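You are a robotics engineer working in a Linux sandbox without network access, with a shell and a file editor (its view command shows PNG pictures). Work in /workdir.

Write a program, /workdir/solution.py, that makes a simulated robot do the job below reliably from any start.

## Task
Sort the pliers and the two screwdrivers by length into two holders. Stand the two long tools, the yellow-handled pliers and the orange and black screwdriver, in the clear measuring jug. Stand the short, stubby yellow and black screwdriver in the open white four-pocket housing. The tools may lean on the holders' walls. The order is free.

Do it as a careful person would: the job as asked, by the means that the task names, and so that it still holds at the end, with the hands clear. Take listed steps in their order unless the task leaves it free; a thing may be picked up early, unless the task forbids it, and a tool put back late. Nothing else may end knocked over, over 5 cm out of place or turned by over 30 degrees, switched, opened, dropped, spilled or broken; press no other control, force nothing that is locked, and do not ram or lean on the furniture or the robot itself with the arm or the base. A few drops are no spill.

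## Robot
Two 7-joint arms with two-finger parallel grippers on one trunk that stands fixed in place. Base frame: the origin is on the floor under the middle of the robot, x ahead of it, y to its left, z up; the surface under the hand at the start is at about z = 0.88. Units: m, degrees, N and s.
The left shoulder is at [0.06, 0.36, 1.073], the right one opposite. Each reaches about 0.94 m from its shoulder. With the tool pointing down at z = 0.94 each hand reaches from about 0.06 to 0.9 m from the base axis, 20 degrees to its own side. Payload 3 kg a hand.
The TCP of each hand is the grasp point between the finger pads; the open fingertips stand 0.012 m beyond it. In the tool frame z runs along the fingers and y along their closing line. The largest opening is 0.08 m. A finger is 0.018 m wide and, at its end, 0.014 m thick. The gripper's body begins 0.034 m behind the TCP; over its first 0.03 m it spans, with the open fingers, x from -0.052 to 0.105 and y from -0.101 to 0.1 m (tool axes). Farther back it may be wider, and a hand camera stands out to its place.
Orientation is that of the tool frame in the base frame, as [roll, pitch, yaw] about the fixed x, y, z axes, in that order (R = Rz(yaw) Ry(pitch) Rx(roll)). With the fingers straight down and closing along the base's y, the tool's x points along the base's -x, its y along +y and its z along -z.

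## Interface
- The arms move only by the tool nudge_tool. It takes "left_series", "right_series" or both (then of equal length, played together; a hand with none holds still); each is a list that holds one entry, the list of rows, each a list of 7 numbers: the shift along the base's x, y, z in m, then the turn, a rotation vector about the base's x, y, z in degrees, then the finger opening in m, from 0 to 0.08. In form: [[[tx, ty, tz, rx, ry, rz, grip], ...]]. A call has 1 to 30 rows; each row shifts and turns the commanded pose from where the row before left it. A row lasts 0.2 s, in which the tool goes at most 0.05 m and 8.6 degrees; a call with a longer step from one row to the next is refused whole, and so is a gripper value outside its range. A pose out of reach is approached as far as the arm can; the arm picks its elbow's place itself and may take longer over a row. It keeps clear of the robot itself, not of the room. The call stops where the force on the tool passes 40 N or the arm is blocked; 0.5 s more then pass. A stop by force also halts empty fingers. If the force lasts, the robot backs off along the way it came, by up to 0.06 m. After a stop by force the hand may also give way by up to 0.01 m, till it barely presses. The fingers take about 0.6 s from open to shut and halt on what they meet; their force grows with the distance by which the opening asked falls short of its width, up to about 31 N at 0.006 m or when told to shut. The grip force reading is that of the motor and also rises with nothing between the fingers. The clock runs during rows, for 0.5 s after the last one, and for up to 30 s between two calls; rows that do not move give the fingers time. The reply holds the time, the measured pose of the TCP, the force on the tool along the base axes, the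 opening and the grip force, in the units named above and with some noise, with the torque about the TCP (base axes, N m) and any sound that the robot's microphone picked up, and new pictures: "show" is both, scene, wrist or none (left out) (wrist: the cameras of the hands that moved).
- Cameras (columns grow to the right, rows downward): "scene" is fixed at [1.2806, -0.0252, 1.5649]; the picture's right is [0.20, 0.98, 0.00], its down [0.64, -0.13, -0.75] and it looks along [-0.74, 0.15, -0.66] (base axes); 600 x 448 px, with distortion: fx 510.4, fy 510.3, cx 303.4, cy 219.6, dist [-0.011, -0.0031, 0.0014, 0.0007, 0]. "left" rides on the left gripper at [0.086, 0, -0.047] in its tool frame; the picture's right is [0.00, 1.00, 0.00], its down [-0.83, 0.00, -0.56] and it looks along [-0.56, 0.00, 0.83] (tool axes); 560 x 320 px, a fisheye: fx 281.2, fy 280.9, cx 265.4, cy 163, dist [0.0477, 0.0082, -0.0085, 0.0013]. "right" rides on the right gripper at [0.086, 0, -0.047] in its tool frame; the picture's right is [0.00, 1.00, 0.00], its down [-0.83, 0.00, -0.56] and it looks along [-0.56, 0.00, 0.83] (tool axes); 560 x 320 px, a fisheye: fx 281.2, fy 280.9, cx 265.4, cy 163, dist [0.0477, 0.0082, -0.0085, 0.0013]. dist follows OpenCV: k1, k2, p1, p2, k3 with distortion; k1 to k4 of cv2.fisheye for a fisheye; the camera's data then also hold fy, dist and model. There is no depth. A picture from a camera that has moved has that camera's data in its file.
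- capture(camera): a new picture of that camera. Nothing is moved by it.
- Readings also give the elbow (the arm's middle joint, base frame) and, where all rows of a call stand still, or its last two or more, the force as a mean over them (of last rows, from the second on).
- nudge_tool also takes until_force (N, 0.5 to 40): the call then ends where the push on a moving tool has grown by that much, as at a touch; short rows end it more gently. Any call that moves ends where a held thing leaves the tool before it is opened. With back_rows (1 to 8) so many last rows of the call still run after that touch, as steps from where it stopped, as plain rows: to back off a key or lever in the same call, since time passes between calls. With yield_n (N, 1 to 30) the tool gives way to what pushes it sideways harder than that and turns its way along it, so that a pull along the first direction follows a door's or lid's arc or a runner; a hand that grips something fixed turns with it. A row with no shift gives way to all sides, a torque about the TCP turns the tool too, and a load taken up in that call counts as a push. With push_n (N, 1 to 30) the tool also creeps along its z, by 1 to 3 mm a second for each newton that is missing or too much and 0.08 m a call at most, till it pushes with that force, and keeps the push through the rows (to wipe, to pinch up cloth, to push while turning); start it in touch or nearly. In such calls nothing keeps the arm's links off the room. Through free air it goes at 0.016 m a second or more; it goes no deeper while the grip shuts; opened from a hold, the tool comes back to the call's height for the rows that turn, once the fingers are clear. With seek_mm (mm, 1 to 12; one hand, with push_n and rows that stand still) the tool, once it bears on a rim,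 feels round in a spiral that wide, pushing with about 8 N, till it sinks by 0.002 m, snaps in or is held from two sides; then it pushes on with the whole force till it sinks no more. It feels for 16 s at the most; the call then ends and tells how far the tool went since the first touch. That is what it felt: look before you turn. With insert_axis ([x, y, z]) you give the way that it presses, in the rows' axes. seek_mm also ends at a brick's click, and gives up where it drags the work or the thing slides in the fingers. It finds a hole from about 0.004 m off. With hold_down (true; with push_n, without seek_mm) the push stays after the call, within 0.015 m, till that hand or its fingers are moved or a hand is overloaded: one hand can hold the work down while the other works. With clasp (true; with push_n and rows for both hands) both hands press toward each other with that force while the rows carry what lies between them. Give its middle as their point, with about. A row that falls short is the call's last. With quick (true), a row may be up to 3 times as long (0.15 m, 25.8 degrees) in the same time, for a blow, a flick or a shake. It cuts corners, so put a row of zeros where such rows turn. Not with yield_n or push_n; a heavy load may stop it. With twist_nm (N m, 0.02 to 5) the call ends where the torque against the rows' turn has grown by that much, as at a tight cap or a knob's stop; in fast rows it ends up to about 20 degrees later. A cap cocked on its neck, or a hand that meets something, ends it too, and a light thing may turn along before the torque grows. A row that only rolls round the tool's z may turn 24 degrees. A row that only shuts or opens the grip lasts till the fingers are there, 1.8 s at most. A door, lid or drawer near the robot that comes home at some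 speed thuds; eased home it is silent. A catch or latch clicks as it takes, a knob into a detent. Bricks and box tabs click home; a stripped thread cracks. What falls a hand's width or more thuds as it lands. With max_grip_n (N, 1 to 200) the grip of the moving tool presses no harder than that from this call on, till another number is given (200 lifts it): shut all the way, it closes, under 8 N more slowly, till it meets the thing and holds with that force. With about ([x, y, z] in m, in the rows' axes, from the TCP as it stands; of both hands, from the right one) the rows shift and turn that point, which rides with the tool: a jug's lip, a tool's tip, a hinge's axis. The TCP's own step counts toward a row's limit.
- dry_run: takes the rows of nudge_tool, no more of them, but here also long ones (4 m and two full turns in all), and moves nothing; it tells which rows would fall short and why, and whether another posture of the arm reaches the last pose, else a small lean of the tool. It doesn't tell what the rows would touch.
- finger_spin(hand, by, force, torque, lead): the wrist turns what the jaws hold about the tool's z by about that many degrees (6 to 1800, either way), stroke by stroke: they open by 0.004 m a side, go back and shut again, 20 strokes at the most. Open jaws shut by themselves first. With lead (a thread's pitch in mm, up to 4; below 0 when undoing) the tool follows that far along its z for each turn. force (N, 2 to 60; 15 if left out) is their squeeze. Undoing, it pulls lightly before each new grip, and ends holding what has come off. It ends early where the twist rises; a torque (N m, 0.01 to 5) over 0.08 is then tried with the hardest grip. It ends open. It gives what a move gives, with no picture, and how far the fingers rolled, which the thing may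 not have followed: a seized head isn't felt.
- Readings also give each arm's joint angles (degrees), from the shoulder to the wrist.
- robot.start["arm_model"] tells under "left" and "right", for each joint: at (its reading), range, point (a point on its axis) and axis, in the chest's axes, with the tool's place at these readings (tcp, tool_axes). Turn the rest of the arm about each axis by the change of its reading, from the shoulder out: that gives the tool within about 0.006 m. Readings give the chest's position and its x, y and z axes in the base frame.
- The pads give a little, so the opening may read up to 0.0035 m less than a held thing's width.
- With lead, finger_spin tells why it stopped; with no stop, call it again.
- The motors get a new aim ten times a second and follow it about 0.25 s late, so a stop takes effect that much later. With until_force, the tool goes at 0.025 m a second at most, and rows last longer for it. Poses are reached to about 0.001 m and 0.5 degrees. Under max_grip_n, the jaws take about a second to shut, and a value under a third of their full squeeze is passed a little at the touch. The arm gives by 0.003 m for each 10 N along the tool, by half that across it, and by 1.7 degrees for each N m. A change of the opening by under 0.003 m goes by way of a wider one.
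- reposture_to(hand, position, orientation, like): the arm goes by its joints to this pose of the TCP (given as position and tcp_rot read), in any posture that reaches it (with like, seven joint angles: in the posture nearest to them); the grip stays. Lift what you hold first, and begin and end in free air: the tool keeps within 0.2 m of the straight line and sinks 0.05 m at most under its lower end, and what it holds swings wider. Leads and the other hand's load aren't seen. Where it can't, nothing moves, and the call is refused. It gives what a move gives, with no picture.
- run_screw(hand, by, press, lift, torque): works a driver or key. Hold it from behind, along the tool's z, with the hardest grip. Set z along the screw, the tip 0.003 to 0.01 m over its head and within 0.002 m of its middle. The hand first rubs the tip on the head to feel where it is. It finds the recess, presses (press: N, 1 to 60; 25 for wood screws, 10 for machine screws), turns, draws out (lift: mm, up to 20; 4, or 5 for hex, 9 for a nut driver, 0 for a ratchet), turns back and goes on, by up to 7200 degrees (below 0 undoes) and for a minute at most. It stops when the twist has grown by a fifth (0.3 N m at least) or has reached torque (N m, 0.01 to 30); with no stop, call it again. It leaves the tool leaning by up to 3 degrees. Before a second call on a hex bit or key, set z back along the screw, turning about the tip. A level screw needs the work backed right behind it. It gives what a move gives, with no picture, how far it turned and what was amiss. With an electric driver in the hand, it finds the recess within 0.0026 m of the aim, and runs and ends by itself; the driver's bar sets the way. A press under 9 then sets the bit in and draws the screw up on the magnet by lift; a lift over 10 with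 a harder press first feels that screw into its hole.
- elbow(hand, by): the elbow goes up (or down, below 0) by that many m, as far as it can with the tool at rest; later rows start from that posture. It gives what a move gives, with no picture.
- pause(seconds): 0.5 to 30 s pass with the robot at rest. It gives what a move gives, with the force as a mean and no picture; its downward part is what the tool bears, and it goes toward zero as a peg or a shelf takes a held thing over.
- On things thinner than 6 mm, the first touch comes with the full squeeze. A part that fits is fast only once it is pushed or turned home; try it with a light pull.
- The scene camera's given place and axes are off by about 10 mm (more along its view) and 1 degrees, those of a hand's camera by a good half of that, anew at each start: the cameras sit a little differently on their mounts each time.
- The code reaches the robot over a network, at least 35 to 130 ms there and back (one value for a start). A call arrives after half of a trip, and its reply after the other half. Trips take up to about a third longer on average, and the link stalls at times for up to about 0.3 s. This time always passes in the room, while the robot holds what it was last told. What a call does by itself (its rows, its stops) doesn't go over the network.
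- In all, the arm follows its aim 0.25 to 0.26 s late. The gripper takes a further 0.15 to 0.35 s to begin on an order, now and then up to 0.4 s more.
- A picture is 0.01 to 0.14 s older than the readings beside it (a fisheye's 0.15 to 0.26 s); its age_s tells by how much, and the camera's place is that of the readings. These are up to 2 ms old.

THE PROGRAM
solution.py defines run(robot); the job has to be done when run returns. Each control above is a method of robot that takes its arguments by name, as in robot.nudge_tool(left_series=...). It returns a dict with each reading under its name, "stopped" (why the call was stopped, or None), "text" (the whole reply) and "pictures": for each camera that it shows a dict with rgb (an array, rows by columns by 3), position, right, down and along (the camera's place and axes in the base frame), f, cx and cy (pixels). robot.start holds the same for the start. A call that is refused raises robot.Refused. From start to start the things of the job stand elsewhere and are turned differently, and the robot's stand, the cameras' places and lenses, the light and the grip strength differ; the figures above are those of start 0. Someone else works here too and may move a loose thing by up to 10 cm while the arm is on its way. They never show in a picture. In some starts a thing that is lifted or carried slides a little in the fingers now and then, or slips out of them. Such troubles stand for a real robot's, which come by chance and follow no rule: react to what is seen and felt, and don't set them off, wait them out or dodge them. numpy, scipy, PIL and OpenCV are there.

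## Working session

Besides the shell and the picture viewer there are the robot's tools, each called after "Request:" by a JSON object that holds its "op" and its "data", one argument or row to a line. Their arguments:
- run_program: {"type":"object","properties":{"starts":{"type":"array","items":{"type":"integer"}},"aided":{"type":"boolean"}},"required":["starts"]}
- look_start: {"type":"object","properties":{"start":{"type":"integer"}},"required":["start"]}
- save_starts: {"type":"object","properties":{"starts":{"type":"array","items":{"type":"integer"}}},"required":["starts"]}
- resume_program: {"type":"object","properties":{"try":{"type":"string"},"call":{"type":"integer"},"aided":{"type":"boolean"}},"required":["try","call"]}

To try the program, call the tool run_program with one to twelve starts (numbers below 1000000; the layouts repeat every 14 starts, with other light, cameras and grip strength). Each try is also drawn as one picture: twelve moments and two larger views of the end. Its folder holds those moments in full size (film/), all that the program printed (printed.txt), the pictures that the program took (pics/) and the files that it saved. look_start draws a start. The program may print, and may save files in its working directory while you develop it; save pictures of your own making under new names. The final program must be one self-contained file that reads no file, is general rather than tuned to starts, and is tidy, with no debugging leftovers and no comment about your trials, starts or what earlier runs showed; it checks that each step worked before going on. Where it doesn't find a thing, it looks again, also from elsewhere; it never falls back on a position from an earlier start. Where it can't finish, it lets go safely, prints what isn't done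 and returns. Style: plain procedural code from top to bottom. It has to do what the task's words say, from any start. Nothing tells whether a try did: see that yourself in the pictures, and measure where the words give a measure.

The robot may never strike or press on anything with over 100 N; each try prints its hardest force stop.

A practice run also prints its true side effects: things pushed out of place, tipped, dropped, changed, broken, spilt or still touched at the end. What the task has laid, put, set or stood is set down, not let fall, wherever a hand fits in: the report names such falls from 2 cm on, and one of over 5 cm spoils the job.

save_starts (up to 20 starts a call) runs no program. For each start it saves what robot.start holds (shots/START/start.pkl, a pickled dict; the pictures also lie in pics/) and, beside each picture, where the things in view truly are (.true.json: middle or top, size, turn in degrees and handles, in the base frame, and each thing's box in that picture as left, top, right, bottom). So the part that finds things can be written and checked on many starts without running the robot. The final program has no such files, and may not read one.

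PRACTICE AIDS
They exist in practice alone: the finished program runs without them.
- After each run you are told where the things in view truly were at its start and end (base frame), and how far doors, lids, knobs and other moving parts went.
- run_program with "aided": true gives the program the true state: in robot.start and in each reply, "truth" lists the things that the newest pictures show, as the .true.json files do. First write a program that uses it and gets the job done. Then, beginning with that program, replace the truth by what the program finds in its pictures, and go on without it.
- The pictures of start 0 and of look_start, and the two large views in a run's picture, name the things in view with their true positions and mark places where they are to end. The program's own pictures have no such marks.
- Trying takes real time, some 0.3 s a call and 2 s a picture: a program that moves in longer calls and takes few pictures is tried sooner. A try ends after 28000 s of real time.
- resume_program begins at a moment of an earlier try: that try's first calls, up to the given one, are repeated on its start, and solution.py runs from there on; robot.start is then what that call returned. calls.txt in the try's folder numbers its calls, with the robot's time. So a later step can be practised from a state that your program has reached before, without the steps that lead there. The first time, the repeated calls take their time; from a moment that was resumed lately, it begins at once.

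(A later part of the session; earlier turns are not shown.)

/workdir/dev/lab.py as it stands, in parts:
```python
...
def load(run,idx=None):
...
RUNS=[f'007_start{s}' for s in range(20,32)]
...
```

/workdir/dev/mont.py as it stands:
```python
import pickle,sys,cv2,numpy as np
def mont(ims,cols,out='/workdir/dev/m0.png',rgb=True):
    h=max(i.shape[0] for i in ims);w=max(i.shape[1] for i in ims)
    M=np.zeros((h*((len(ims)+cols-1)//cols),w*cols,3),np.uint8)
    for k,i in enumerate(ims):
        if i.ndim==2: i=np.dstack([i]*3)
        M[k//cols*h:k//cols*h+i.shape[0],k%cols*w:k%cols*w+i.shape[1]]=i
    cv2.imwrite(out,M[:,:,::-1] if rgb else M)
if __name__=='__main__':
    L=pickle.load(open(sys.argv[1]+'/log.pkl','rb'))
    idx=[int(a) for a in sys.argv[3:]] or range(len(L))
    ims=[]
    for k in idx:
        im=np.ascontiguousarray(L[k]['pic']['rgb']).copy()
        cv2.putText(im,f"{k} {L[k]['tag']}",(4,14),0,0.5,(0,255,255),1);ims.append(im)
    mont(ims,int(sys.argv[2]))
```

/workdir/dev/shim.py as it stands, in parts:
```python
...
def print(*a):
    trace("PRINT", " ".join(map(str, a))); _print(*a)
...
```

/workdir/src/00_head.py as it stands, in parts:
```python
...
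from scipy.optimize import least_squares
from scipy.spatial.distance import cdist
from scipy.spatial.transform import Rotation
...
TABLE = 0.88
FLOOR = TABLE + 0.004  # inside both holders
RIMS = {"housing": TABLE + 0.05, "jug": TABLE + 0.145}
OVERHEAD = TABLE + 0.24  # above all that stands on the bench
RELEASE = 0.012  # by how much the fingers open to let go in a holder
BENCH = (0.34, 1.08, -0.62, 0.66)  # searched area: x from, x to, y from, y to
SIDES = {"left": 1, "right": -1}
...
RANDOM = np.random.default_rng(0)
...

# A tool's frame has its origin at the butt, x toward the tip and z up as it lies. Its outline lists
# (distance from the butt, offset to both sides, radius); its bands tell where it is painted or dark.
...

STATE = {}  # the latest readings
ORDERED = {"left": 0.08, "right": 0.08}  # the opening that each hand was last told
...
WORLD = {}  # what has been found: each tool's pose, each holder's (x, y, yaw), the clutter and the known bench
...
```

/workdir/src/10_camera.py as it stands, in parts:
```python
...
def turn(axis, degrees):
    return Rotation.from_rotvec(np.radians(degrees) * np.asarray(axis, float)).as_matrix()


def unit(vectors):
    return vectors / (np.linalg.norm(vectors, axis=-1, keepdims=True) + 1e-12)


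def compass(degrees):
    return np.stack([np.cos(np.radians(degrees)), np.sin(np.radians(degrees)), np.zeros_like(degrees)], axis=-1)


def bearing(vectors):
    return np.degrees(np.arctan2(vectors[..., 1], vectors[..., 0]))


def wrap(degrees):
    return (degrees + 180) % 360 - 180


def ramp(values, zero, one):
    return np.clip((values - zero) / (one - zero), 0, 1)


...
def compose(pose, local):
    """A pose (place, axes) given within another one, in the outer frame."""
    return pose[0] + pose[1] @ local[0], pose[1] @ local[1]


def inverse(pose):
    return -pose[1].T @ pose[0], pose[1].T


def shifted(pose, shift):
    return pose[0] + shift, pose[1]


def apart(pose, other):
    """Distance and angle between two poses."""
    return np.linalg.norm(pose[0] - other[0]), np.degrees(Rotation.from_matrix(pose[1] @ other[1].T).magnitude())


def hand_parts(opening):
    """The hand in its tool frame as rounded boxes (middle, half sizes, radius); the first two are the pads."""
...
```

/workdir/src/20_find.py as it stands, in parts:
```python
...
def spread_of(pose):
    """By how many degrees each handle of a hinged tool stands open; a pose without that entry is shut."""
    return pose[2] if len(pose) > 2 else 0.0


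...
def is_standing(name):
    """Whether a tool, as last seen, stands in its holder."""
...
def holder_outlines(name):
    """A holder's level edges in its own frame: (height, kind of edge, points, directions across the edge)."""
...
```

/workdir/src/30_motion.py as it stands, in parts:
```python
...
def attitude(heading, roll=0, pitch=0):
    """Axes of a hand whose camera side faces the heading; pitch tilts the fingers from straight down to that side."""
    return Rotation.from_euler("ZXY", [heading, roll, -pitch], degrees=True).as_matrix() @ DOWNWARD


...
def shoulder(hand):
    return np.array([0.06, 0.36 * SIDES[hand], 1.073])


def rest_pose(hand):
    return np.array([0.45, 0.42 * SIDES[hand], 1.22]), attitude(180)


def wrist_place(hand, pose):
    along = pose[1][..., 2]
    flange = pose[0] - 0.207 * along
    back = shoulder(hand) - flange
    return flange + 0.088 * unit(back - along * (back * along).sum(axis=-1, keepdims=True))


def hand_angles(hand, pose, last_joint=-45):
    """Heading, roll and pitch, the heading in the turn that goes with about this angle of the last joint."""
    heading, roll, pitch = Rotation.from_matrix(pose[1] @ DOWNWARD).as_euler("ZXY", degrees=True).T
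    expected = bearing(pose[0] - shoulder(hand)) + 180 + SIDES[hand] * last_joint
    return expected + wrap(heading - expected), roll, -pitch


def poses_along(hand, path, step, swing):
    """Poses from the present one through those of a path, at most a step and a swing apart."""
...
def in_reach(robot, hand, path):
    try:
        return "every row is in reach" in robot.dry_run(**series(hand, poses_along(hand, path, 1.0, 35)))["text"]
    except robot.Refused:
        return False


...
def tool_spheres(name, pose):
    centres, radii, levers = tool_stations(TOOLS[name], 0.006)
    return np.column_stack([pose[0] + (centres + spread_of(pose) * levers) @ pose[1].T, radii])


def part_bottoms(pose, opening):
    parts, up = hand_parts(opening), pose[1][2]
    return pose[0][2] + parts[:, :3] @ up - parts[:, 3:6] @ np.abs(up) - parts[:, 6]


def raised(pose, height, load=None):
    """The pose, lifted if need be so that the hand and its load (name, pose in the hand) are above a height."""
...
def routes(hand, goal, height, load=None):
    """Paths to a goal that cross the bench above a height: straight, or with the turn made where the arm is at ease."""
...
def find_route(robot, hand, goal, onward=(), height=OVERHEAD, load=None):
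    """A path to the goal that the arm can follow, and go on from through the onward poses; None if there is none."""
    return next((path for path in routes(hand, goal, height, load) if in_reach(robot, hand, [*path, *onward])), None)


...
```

```bash
cd /workdir && cp -r src dev/src_ctx2 && cat > src/40_plan.py <<'EOF'


# ---------------------------------------------------------------- planning

def holder_spheres(name):
    """A holder's upper edges, and the jug's wall and handle, as spheres (x, y, z, radius)."""
    x, y, yaw = WORLD[name]
    spheres = [(u, v, height, 0.0015) for height, _, edges in holder_outlines(name) for u, v, _ in edges[::2]]
    if name == "jug":
        spheres += [(*(0.0375 + 0.021 * share) * compass(angle)[:2], FLOOR + 0.14 * share, 0.0015)
                    for share in np.linspace(0.1, 0.9, 9) for angle in range(0, 360, 12)]
        spheres += [(radius, 0, RIMS[name] - 0.014, 0.014) for radius in (0.075, 0.085, 0.095)]
    spheres = np.array(spheres)
    spheres[:, :3] = spheres[:, :3] @ turn(Z, yaw).T + (x, y, 0)
    return spheres


def known_spheres(handled=None):
    """The holders and tools that have been found, but for the handled one, each as spheres."""
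    return [holder_spheres(name) if name in RIMS else tool_spheres(name, WORLD[name])
            for name in (*RIMS, *TOOLS) if name in WORLD and name != handled]


def obstacles(handled):
    return np.vstack([WORLD["clutter"], *known_spheres(handled)])


def sphere_gap(spheres, others):
    return (cdist(spheres[:, :3], others[:, :3]) - spheres[:, 3:] - others[:, 3]).min()


def hand_gap(hand, path, opening, spheres):
    """Least distance along a path, or each of a batch, from hand and wrist to the spheres and the bench."""
    places, axes = (np.array(part) for part in zip(*path))
    poses = places.reshape(-1, 3), axes.reshape(-1, 3, 3)
    bottoms, wrists = part_bottoms(poses, opening), wrist_place(hand, poses)
    gaps = np.minimum(bottoms[:, 2:].min(axis=1) + 0.005, wrists[:, 2] - 0.06) - TABLE
    boxes = [(poses[0] + poses[1] @ part[:3], part[3:6], part[6]) for part in hand_parts(opening)]
    tree = KDTree(spheres[:, :3])
    for middles, half, radius in [*boxes, (wrists, np.zeros(3), 0.065)]:
        reach = np.linalg.norm(half) + radius + 0.025
        near = KDTree(middles).sparse_distance_matrix(tree, reach, output_type="ndarray")
        which, others = near["i"], spheres[near["j"]]
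        beyond = np.abs(np.einsum("ni,nij->nj", others[:, :3] - middles[which], poses[1][which])) - half
        distances = np.linalg.norm(np.maximum(beyond, 0), axis=1) + np.minimum(beyond.max(axis=1), 0)
        np.minimum.at(gaps, which, distances - radius - others[:, 3])
    return gaps.reshape(places.shape[:-1]).min(axis=0)


def gap_cost(gap, least, ample):
    return np.where(gap < least, np.inf, 4 * ramp(gap, ample, least) ** 2)


def reach_cost(hand, pose):
    """How near the arm comes to its limits at one pose or many: stretched, folded, twisted or tilted."""
    stretch = np.linalg.norm(wrist_place(hand, pose) - shoulder(hand), axis=-1)
    middle = bearing(pose[0] - shoulder(hand)) + 180 - 45 * SIDES[hand]
    twist = np.abs(wrap(hand_angles(hand, pose)[0] - middle))
    tilt = np.degrees(np.arccos(np.clip(-pose[1][..., 2, 2], -1, 1)))
    cost = 2 * ramp(stretch, 0.65, 0.712) ** 2 + 3 * ramp(stretch, 0.38, 0.28)
    cost = cost + 3 * ramp(twist, 135, 170) + 2 * ramp(tilt, 48, 72)
    return np.where((stretch > 0.712) | (stretch < 0.28) | (twist > 170) | (tilt > 72), np.inf, cost)


def level_pose(name):
    """A tool lying flat with its butt over the origin. A spot is a shift and turn, in the plane, of this pose."""
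    return (TABLE + TOOLS[name]["lying"]) * Z, np.eye(3)


def grasp_opening(name, grip):
    return min(0.08, TOOLS[name]["width"] + 0.024 + abs(np.sin(np.radians(grip[1]))) * 0.04)


def grasp_pose(name, lying, grip):
    """The hand's pose at a tool for a grip: (distance from the butt, heading, roll, pitch) in the tool's frame."""
    pose = compose(lying, (grip[0] * X, attitude(*grip[1:])))
    return shifted(pose, max(0, TABLE + 0.002 - part_bottoms(pose, grasp_opening(name, grip))[:2].min()) * Z)


def seated(lying, pose):
    """A tool's pose in the hand once the fingers have shut on it and drawn it into line."""
    butt, frame = compose(inverse(pose), lying)
    axis, across = unit(frame[:, 0] * (1, 0, 1)), Y * np.sign(frame[1, 1])
    return butt * (1, 0, 1), np.column_stack([axis, across, np.cross(axis, across)])


def lifting_path(name, lying, pose, tipping):
    """Poses that take a tool off the bench. Tipped up about its tip first, its weight cannot turn it in the fingers."""
    if not tipping:
        return [shifted(pose, 0.03 * Z)]
    held, axis, length = seated(lying, pose), lying[1][:, 0], TOOLS[name]["length"]
    path = []
    for angle in np.linspace(0, max(0, 58 - np.degrees(np.arcsin(-axis[2]))), 5)[1:]:
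        tipped = pose[0], turn(unit(np.cross(Z, axis)), angle) @ pose[1]
        butt, frame = compose(tipped, held)
        path.append(shifted(tipped, (lying[0][2] - butt[2] + length * (axis[2] - frame[2, 0]) + 0.003) * Z))
    return path


def grasp_cost(name, lying, hand, grip, spheres, tipping, spots=(np.zeros((1, 3)), np.eye(3)[None])):
    """Costs of coming down on a tool with a grip and lifting it, where it is or moved to each of the spots."""
    pose = grasp_pose(name, lying, grip)
    lifting = lifting_path(name, lying, pose, tipping)
    extremes = pose, raised(pose, OVERHEAD), lifting[-1], raised(lifting[-1], CARRY, (name, seated(lying, pose)))
    costs = np.max([reach_cost(hand, compose(spots, extreme)) for extreme in extremes], axis=0)
    outline = tool_spheres(name, (np.zeros(3), np.eye(3), spread_of(lying)))
    if (outline[:, 1] + outline[:, 3])[np.abs(outline[:, 0] - grip[0]) < 0.012].max() > 0.036:
        costs += np.inf
    able = np.isfinite(costs)
    if able.any():
        path = [shifted(pose, height * Z) for height in (0, 0.02, 0.045, 0.07, 0.1, 0.13, 0.17)] + lifting
        path = [compose(pick(spots, able), step) for step in path]
        costs[able] += gap_cost(hand_gap(hand, path, grasp_opening(name, grip), spheres), 0.003, 0.018)
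    return costs


def grasp_route(robot, name, lying, hand, grip, tipping):
    pose = grasp_pose(name, lying, grip)
    lifted = lifting_path(name, lying, pose, tipping)[-1]
    onward = [pose, lifted, raised(lifted, CARRY, (name, seated(lying, pose)))]
    return find_route(robot, hand, shifted(pose, 0.09 * Z), onward)


def stances(name, holder, count):
    """Random poses of a tool with its tip down in a holder, close to how it will come to rest, and their costs."""
    x, y, yaw = WORLD[holder]
    spin = RANDOM.uniform(0, 360, count)
    if holder == "housing":
        corner = RANDOM.choice((-1, 1), (count, 3)) * (1, 1, 0)
        toward, lean = unit(corner) @ turn(Z, yaw).T, np.full(count, 13.0)
        tips = (corner * (0.083, 0.02, 0)) @ turn(Z, yaw).T - toward * 0.046 * np.tan(np.radians(lean))[:, None]
        costs = np.zeros(count)
    else:
        toward, lean = compass(RANDOM.uniform(0, 360, count)), RANDOM.uniform(4, 24, count)
        back, aside = RANDOM.uniform(-0.005, 0.025, count), RANDOM.uniform(-0.026, 0.026, count)
        tips = aside[:, None] * np.cross(Z, toward) - back[:, None] * toward
        resting = np.degrees(np.arctan2(back + np.sqrt(0.043 ** 2 - aside ** 2), RIMS[holder] - FLOOR))
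        costs = (resting - lean) / 8 + np.abs(aside) / 0.03
        costs[(np.hypot(back, aside) > 0.028) | (lean > resting - 2)] = np.inf
        if TOOLS[name]["hinge"]:
            costs += 2 * np.abs(np.sin(np.radians(spin - bearing(toward))))
    frames = (Rotation.from_rotvec(np.cross(Z, toward) * lean[:, None], degrees=True)
              * Rotation.from_rotvec(spin[:, None] * Z, degrees=True)).as_matrix() @ turn(Y, 90)
    return (tips + (x, y, FLOOR) - TOOLS[name]["length"] * frames[:, :, 0], frames), costs


def entry_height(name):
    """Height that a tool's tip has to clear at its holder: the rim, and the tools that stand in it already."""
    holder = TOOLS[name]["holder"]
    tops = [tool_spheres(other, WORLD[other])[:, 2].max() + 0.008
            for other in TOOLS if other != name and TOOLS[other]["holder"] == holder and is_standing(other)]
    return max([RIMS[holder], *tops]) + 0.015


def insertion(name, stance, held):
    """The hand's poses with the tool over its holder, down on its floor, and moved over to lean as in the stance."""
    leaning, axis = compose(stance, inverse(held)), stance[1][..., 0]
    down = shifted(leaning, (0.011 if TOOLS[name]["holder"] == "housing" else 0) * unit(axis * (1, 1, 0)))
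    return shifted(down, axis * (entry_height(name) - FLOOR) / axis[..., 2:]), down, leaning


def placements(name, hand, held):
    """Stances that a hand can give a tool held like this without touching anything, as (cost, stance), best first."""
    holder, spheres = TOOLS[name]["holder"], obstacles(name)
    options, costs = stances(name, holder, 600 if holder == "housing" else 30000)
    entry, down, leaning = insertion(name, options, held)
    arrival = shifted(entry, max(0, CARRY - entry_height(name)) * Z)
    costs += np.maximum(reach_cost(hand, down), reach_cost(hand, arrival))
    path = [leaning, *((place, down[1]) for place in np.linspace(down[0], entry[0], 5)),
            shifted(entry, 0.03 * Z), shifted(entry, 0.06 * Z)]
    best = cheapest(costs, 4000)
    for count, steps in ((200, path[:1]), (200, path)):
        if len(best):
            gaps = hand_gap(hand, [pick(step, best) for step in steps], TOOLS[name]["width"] + RELEASE, spheres)
            totals = costs[best] + gap_cost(gaps, 0.002, 0.014)
            best, totals = best[cheapest(totals, count)], np.sort(totals)
    inside = spheres[np.linalg.norm(spheres[:, :2] - WORLD[holder][:2], axis=1) < 0.12]
    found = []
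    for rank, index in enumerate(best):
        stance, cost = pick(options, index), totals[rank]
        if holder == "jug":
            rise = entry[0][index] - down[0][index]
            passing = np.vstack([tool_spheres(name, shifted(stance, share * rise)) for share in (0, 0.15, 0.4)])
            cost += gap_cost(sphere_gap(passing, inside), 0.002, 0.008)
        if np.isfinite(cost):
            found.append((cost, stance))
    return sorted(found, key=lambda entry: entry[0])


def carrying_route(robot, hand, goal, onward, load):
    """Like find_route, with a load that has to pass clear of what stands on the bench."""
    spheres = obstacles(load[0])
    for height in (CARRY, CARRY + 0.035, OVERHEAD):
        for path in routes(hand, goal, height, load):
            crossing = [pose for pose in poses_along(hand, path[:-1], 0.03, 12)
                        if raised(pose, height - 0.01, load)[0][2] == pose[0][2]]
            carried = np.vstack([tool_spheres(load[0], compose(pose, load[1])) for pose in crossing])
            clear = min(hand_gap(hand, crossing, 0.06, spheres), sphere_gap(carried, spheres)) > 0.01
            if clear and in_reach(robot, hand, [*path, *onward]):
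                return path
    return None


def choose_placement(robot, name, hand, held, options):
    """The best of the placements that the arm can reach from where it is, as (stance, path to its entry), or None."""
    tried = []
    for _, stance in options:
        entry, pose, _ = insertion(name, stance, held)
        if len(tried) < 6 and all(apart(pose, other)[1] > 8 for other in tried):
            tried.append(pose)
            path = carrying_route(robot, hand, entry, [pose], (name, held))
            if path:
                return stance, path
    return None


def standing_ways(name):
    """Hands and end grips with which a tool could be stood in its holder: (cost, hand, grip, placements)."""
    ways, level = [], level_pose(name)
    for hand, (rank, distance), pitch in product(SIDES, enumerate(TOOLS[name]["end_grips"]), (45, 36, 26)):
        grip = distance, 0, 0, pitch
        options = placements(name, hand, seated(level, grasp_pose(name, level, grip)))
        if options:
            ways.append((options[0][0] + 0.8 * rank + (45 - pitch) / 40, hand, grip, options))
    return ways


def choose_way(robot, name, lying, ways, limit):
    """The cheapest way below a limit to take a tool from where it lies into its holder: (hand, grip, None) or None."""
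    spheres = obstacles(name)
    costs = np.array([cost + grasp_cost(name, lying, hand, grip, spheres, True)[0] for cost, hand, grip, _ in ways])
    for index in cheapest(costs, len(ways)):
        _, hand, grip, options = ways[index]
        if options and costs[index] < limit and grasp_route(robot, name, lying, hand, grip, True):
            if choose_placement(robot, name, hand, seated(lying, grasp_pose(name, lying, grip)), options):
                return hand, grip, None
            options.clear()
    return None


def free_spots(name, count):
    """Random spots at which a tool would lie on the bench well clear of everything else."""
    spheres, (low, high) = obstacles(name), WORLD["bench"]
    butts = np.column_stack([RANDOM.uniform(low, high, (count, 2)), np.zeros(count)])
    frames = Rotation.from_rotvec(RANDOM.uniform(0, 360, (count, 1)) * Z, degrees=True).as_matrix()
    lines = (butts[:, None] + np.linspace(0, TOOLS[name]["length"], 12)[:, None] * frames[:, None, :, 0])[..., :2]
    gaps = KDTree(spheres[:, :2]).query(lines)[0].min(axis=1) - TOOLS[name]["width"] / 2
    return pick((butts, frames), (gaps > 0.03) & ((lines > low + 0.01) & (lines < high - 0.01)).all(axis=(1, 2)))


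def middle_grips(name):
    """Hands and grips with which a tool could be carried as it lies, as (cost, hand, grip), best first."""
    spheres, found = obstacles(name), []
    for hand, shift, side, skew, roll, pitch in product(SIDES, (0, -0.2, 0.2, 0.35), (0, 180), (0, -25, 25),
                                                        (0, -10, 10), (0, -25, 25)):
        grip = TOOLS[name]["middle_grip"] * (1 + shift), side + skew, roll, pitch
        oddness = 2 * abs(shift) + abs(skew) / 12 + abs(roll) / 6 + abs(pitch) / 30
        if oddness < 4:
            found.append((oddness + grasp_cost(name, WORLD[name], hand, grip, spheres, False)[0], hand, grip))
    return sorted(entry for entry in found if np.isfinite(entry[0]))


def choose_relay(robot, name, ways, limit):
    """How to lay a tool where a way below the limit can take it: (hand, middle grip, pose to lay it in) or None."""
    spheres, lying, level = obstacles(name), WORLD[name], level_pose(name)
    spots = free_spots(name, 5000)
    ways = [way for way in ways if way[3] and way[0] < limit]
    if not (ways and len(spots[0])):
        return None
    costs = np.min([cost + grasp_cost(name, level, hand, grip, spheres, True, spots)
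                    for cost, hand, grip, _ in ways], axis=0)
    costs[costs >= limit] = np.inf
    front = WORLD["bench"][0][0]
    costs += 2 * ramp(spots[0][:, 0], front + 0.08, front) + 2 * np.linalg.norm((spots[0] - lying[0])[:, :2], axis=1)
    costs += np.abs(wrap(bearing(spots[1][:, :, 0]) - bearing(lying[1][:, 0]))) / 200
    best = cheapest(costs, 300)
    plans = []
    for cost, hand, grip in middle_grips(name)[:16] if len(best) else []:
        totals = cost + costs[best] + grasp_cost(name, level, hand, grip, spheres, False, pick(spots, best))
        plans += [(totals[index], hand, grip, best[index]) for index in cheapest(totals, 3)]
    for _, hand, grip, index in sorted(plans):
        spot = compose(pick(spots, index), level)
        if (all(grasp_route(robot, name, pose, hand, grip, False) for pose in (lying, spot))
                and choose_way(robot, name, spot, ways, limit)):
            return hand, grip, spot
    return None


def choose_plan(robot, name):
    """Hand and grip for a tool, and where to lay it first if it is awkward to stand up from where it lies."""
    ways = standing_ways(name)
    trace("ways", name, [(round(float(w[0]), 1), w[1][0], w[2][0], w[2][3]) for w in sorted(ways, key=lambda w: w[0])[:4]])
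    easy = min((way[0] for way in ways), default=0) + 4
    return (choose_way(robot, name, WORLD[name], ways, easy) or choose_relay(robot, name, ways, easy - 1.5)
            or choose_way(robot, name, WORLD[name], ways, np.inf) or choose_relay(robot, name, ways, np.inf))
EOF
python3 - <<'EOF'
import re
def sub(f,a,b,n=1):
    s=open(f).read(); assert s.count(a)>=1,(f,a); open(f,'w').write(s.replace(a,b) if n==0 else s.replace(a,b,n))
H='src/00_head.py'
sub(H,'from scipy.spatial.distance import cdist','from scipy.spatial import KDTree\nfrom scipy.spatial.distance import cdist')
sub(H,'OVERHEAD = TABLE + 0.24  # above all that stands on the bench\n','CARRY = TABLE + 0.16  # tools are carried above this\nOVERHEAD = TABLE + 0.24  # above all that stands on the bench\n')
s=open(H).read()
a=s.index("# A tool's frame"); b=s.index("STATE = {}")
s=s[:a]+'''# A tool's frame has its origin at the butt, x toward the tip and z up as it lies; grips, the hinge and the painted
# and dark bands are distances from the butt. lying is the height of its axis on the bench, typical its usual match
# with a picture, and its outline lists (distance from the butt, offset to both sides, radius).
TOOLS = {
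    "stubby screwdriver": dict(
        holder="housing", paint="yellow", length=0.095, width=0.036, lying=0.016, hinge=0, typical=0.55,
        end_grips=[0.018], middle_grip=0.024, painted=[(0, 0.01), (0.042, 0.054)], dark=[(0.01, 0.042), (0.08, 0.095)],
        outline=[(0, 0, 0.006), (0.003, 0, 0.012), (0.01, 0, 0.0175), (0.03, 0, 0.017), (0.042, 0, 0.0135),
                 (0.053, 0, 0.0135), (0.055, 0, 0.003), (0.095, 0, 0.003)]),
    "pliers": dict(
        holder="jug", paint="yellow", length=0.173, width=0.055, lying=0.008, hinge=0.138, typical=0.9,
        end_grips=[0.022, 0.017], middle_grip=0.075, painted=[(0, 0.102)], dark=[],
        outline=[(0, 0.0205, 0.0055), (0.045, 0.0205, 0.0065), (0.06, 0.019, 0.0068), (0.08, 0.0165, 0.007),
                 (0.101, 0.0148, 0.0075), (0.104, 0.013, 0.004), (0.12, 0.006, 0.006), (0.158, 0.006, 0.006),
                 (0.173, 0.003, 0.004)]),
    "long screwdriver": dict(
        holder="jug", paint="orange", length=0.204, width=0.034, lying=0.0155, hinge=0, typical=0.7,
        end_grips=[0.028], middle_grip=0.05, painted=[(0, 0.016), (0.078, 0.104)], dark=[(0.016, 0.078), (0.189, 0.204)],
        outline=[(0, 0, 0.006), (0.004, 0, 0.012), (0.014, 0, 0.0165), (0.058, 0, 0.016), (0.078, 0, 0.0125),
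                 (0.102, 0, 0.0125), (0.105, 0, 0.003), (0.204, 0, 0.003)]),
}

'''+s[b:]
open(H,'w').write(s)
C='src/10_camera.py'
sub(C,'''def apart(pose, other):''','''def pick(poses, which):
    """One or some of a batch of poses."""
    return poses[0][which], poses[1][which]


def cheapest(costs, count):
    """Indices of the lowest finite costs, in order."""
    return np.argsort(costs)[:min(count, np.isfinite(costs).sum())]


def apart(pose, other):''')
M='src/30_motion.py'
sub(M,'''    parts, up = hand_parts(opening), pose[1][2]
    return pose[0][2] + parts[:, :3] @ up - parts[:, 3:6] @ np.abs(up) - parts[:, 6]''','''    parts, up = hand_parts(opening), pose[1][..., 2, :]
    return pose[0][..., 2:] + up @ parts[:, :3].T - np.abs(up) @ parts[:, 3:6].T - parts[:, 6]''')
EOF
cat > dev/t6.py <<'EOF'
exec(open('/workdir/dev/lab.py').read())
class Fake:
    class Refused(Exception): pass
    def dry_run(s,**k): return {'text':'every row is in reach'}
robot=Fake()
def trace(*a):
    if a[0]=='ways': print(a[1][:6],a[2][:3],end=' ')
for run in RUNS if len(sys.argv)<2 else [f'007_start{s}' for s in sys.argv[1:]]:
    V,T=load(run,[12])
    for h in SIDES: STATE[h+'_position']=rest_pose(h)[0]; STATE[h+'_tcp_rot']=[180,0,180]
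    WORLD.clear(); WORLD.update(pickle.load(open(f'/workdir/dev/world_{run}.pkl','rb')))
    for name in TOOLS:
        print(run[-2:],end=' ')
        for k in range(3):
            t0=time.time(); plan=choose_plan(robot,name)
            print('->',plan and (plan[0][0],np.round(plan[1],3).tolist()),f'{time.time()-t0:.1f}s',end=' ')
            if not plan: break
            if plan[2]:
                print('RELAY',plan[2][0][:2].round(2),round(bearing(plan[2][1][:,0])),end='\n      '); WORLD[name]=plan[2]
            else:
                WORLD[name]=placements(name,plan[0],seated(WORLD[name],grasp_pose(name,WORLD[name],plan[1])))[0][1]; break
        print(flush=True)
EOF
time python3 dev/t6.py 31 27 20
```

```text
31 stubby [(0.2, 'l', 0.018, 45), (0.4, 'r', 0.018, 45), (0.4, 'l', 0.018, 36)] -> ('l', [0.018, 0.0, 0.0, 45.0]) 0.2s 
31 pliers [(4.4, 'l', 0.022, 45), (5.1, 'l', 0.017, 45), (5.2, 'l', 0.022, 36)] -> ('r', [0.075, 0.0, 0.0, -25.0]) 2.8s RELAY [0.68 0.23] -119
      pliers [(5.0, 'l', 0.022, 45), (5.1, 'l', 0.017, 36), (5.5, 'l', 0.017, 45)] -> ('l', [0.022, 0.0, 0.0, 45.0]) 2.4s 
31 long s [(1.6, 'l', 0.028, 45), (2.5, 'l', 0.028, 36), (3.7, 'l', 0.028, 26)] -> ('l', [0.028, 0.0, 0.0, 45.0]) 1.0s 
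27 stubby [(0.0, 'r', 0.018, 45), (0.1, 'l', 0.018, 45), (0.2, 'r', 0.018, 36)] -> ('l', [0.018, 0.0, 0.0, 45.0]) 0.2s 
27 pliers [(3.8, 'l', 0.022, 45), (4.3, 'l', 0.022, 36), (4.3, 'l', 0.022, 26)] -> ('r', [0.06, 180.0, 0.0, -25.0]) 3.3s RELAY [0.6  0.09] 52
      pliers [(3.5, 'l', 0.022, 36), (3.9, 'l', 0.017, 45), (4.3, 'l', 0.022, 45)] -> ('l', [0.022, 0.0, 0.0, 36.0]) 2.8s 
27 long s [(1.5, 'l', 0.028, 45), (2.2, 'l', 0.028, 36), (2.9, 'l', 0.028, 26)] -> ('l', [0.06, -25.0, 0.0, -25.0]) 1.7s RELAY [0.66 0.2 ] -112
      long s [(1.3, 'l', 0.028, 45), (1.8, 'l', 0.028, 36), (3.1, 'l', 0.028, 26)] -> ('l', [0.028, 0.0, 0.0, 45.0]) 1.2s 
20 stubby [(0.0, 'r', 0.018, 45), (0.2, 'l', 0.018, 45), (0.2, 'r', 0.018, 36)] -> ('l', [0.018, 0.0, 0.0, 45.0]) 0.2s 
20 pliers [(2.8, 'l', 0.022, 45), (3.0, 'l', 0.022, 36), (3.2, 'l', 0.017, 45)] -> ('r', [0.022, 0.0, 0.0, 45.0]) 4.7s 
20 long s [(1.4, 'l', 0.028, 45), (1.4, 'r', 0.028, 45), (2.2, 'r', 0.028, 36)] -> ('l', [0.028, 0.0, 0.0, 45.0]) 1.8s 
real	0m25.005s
user	0m23.845s
sys	0m1.177s
```

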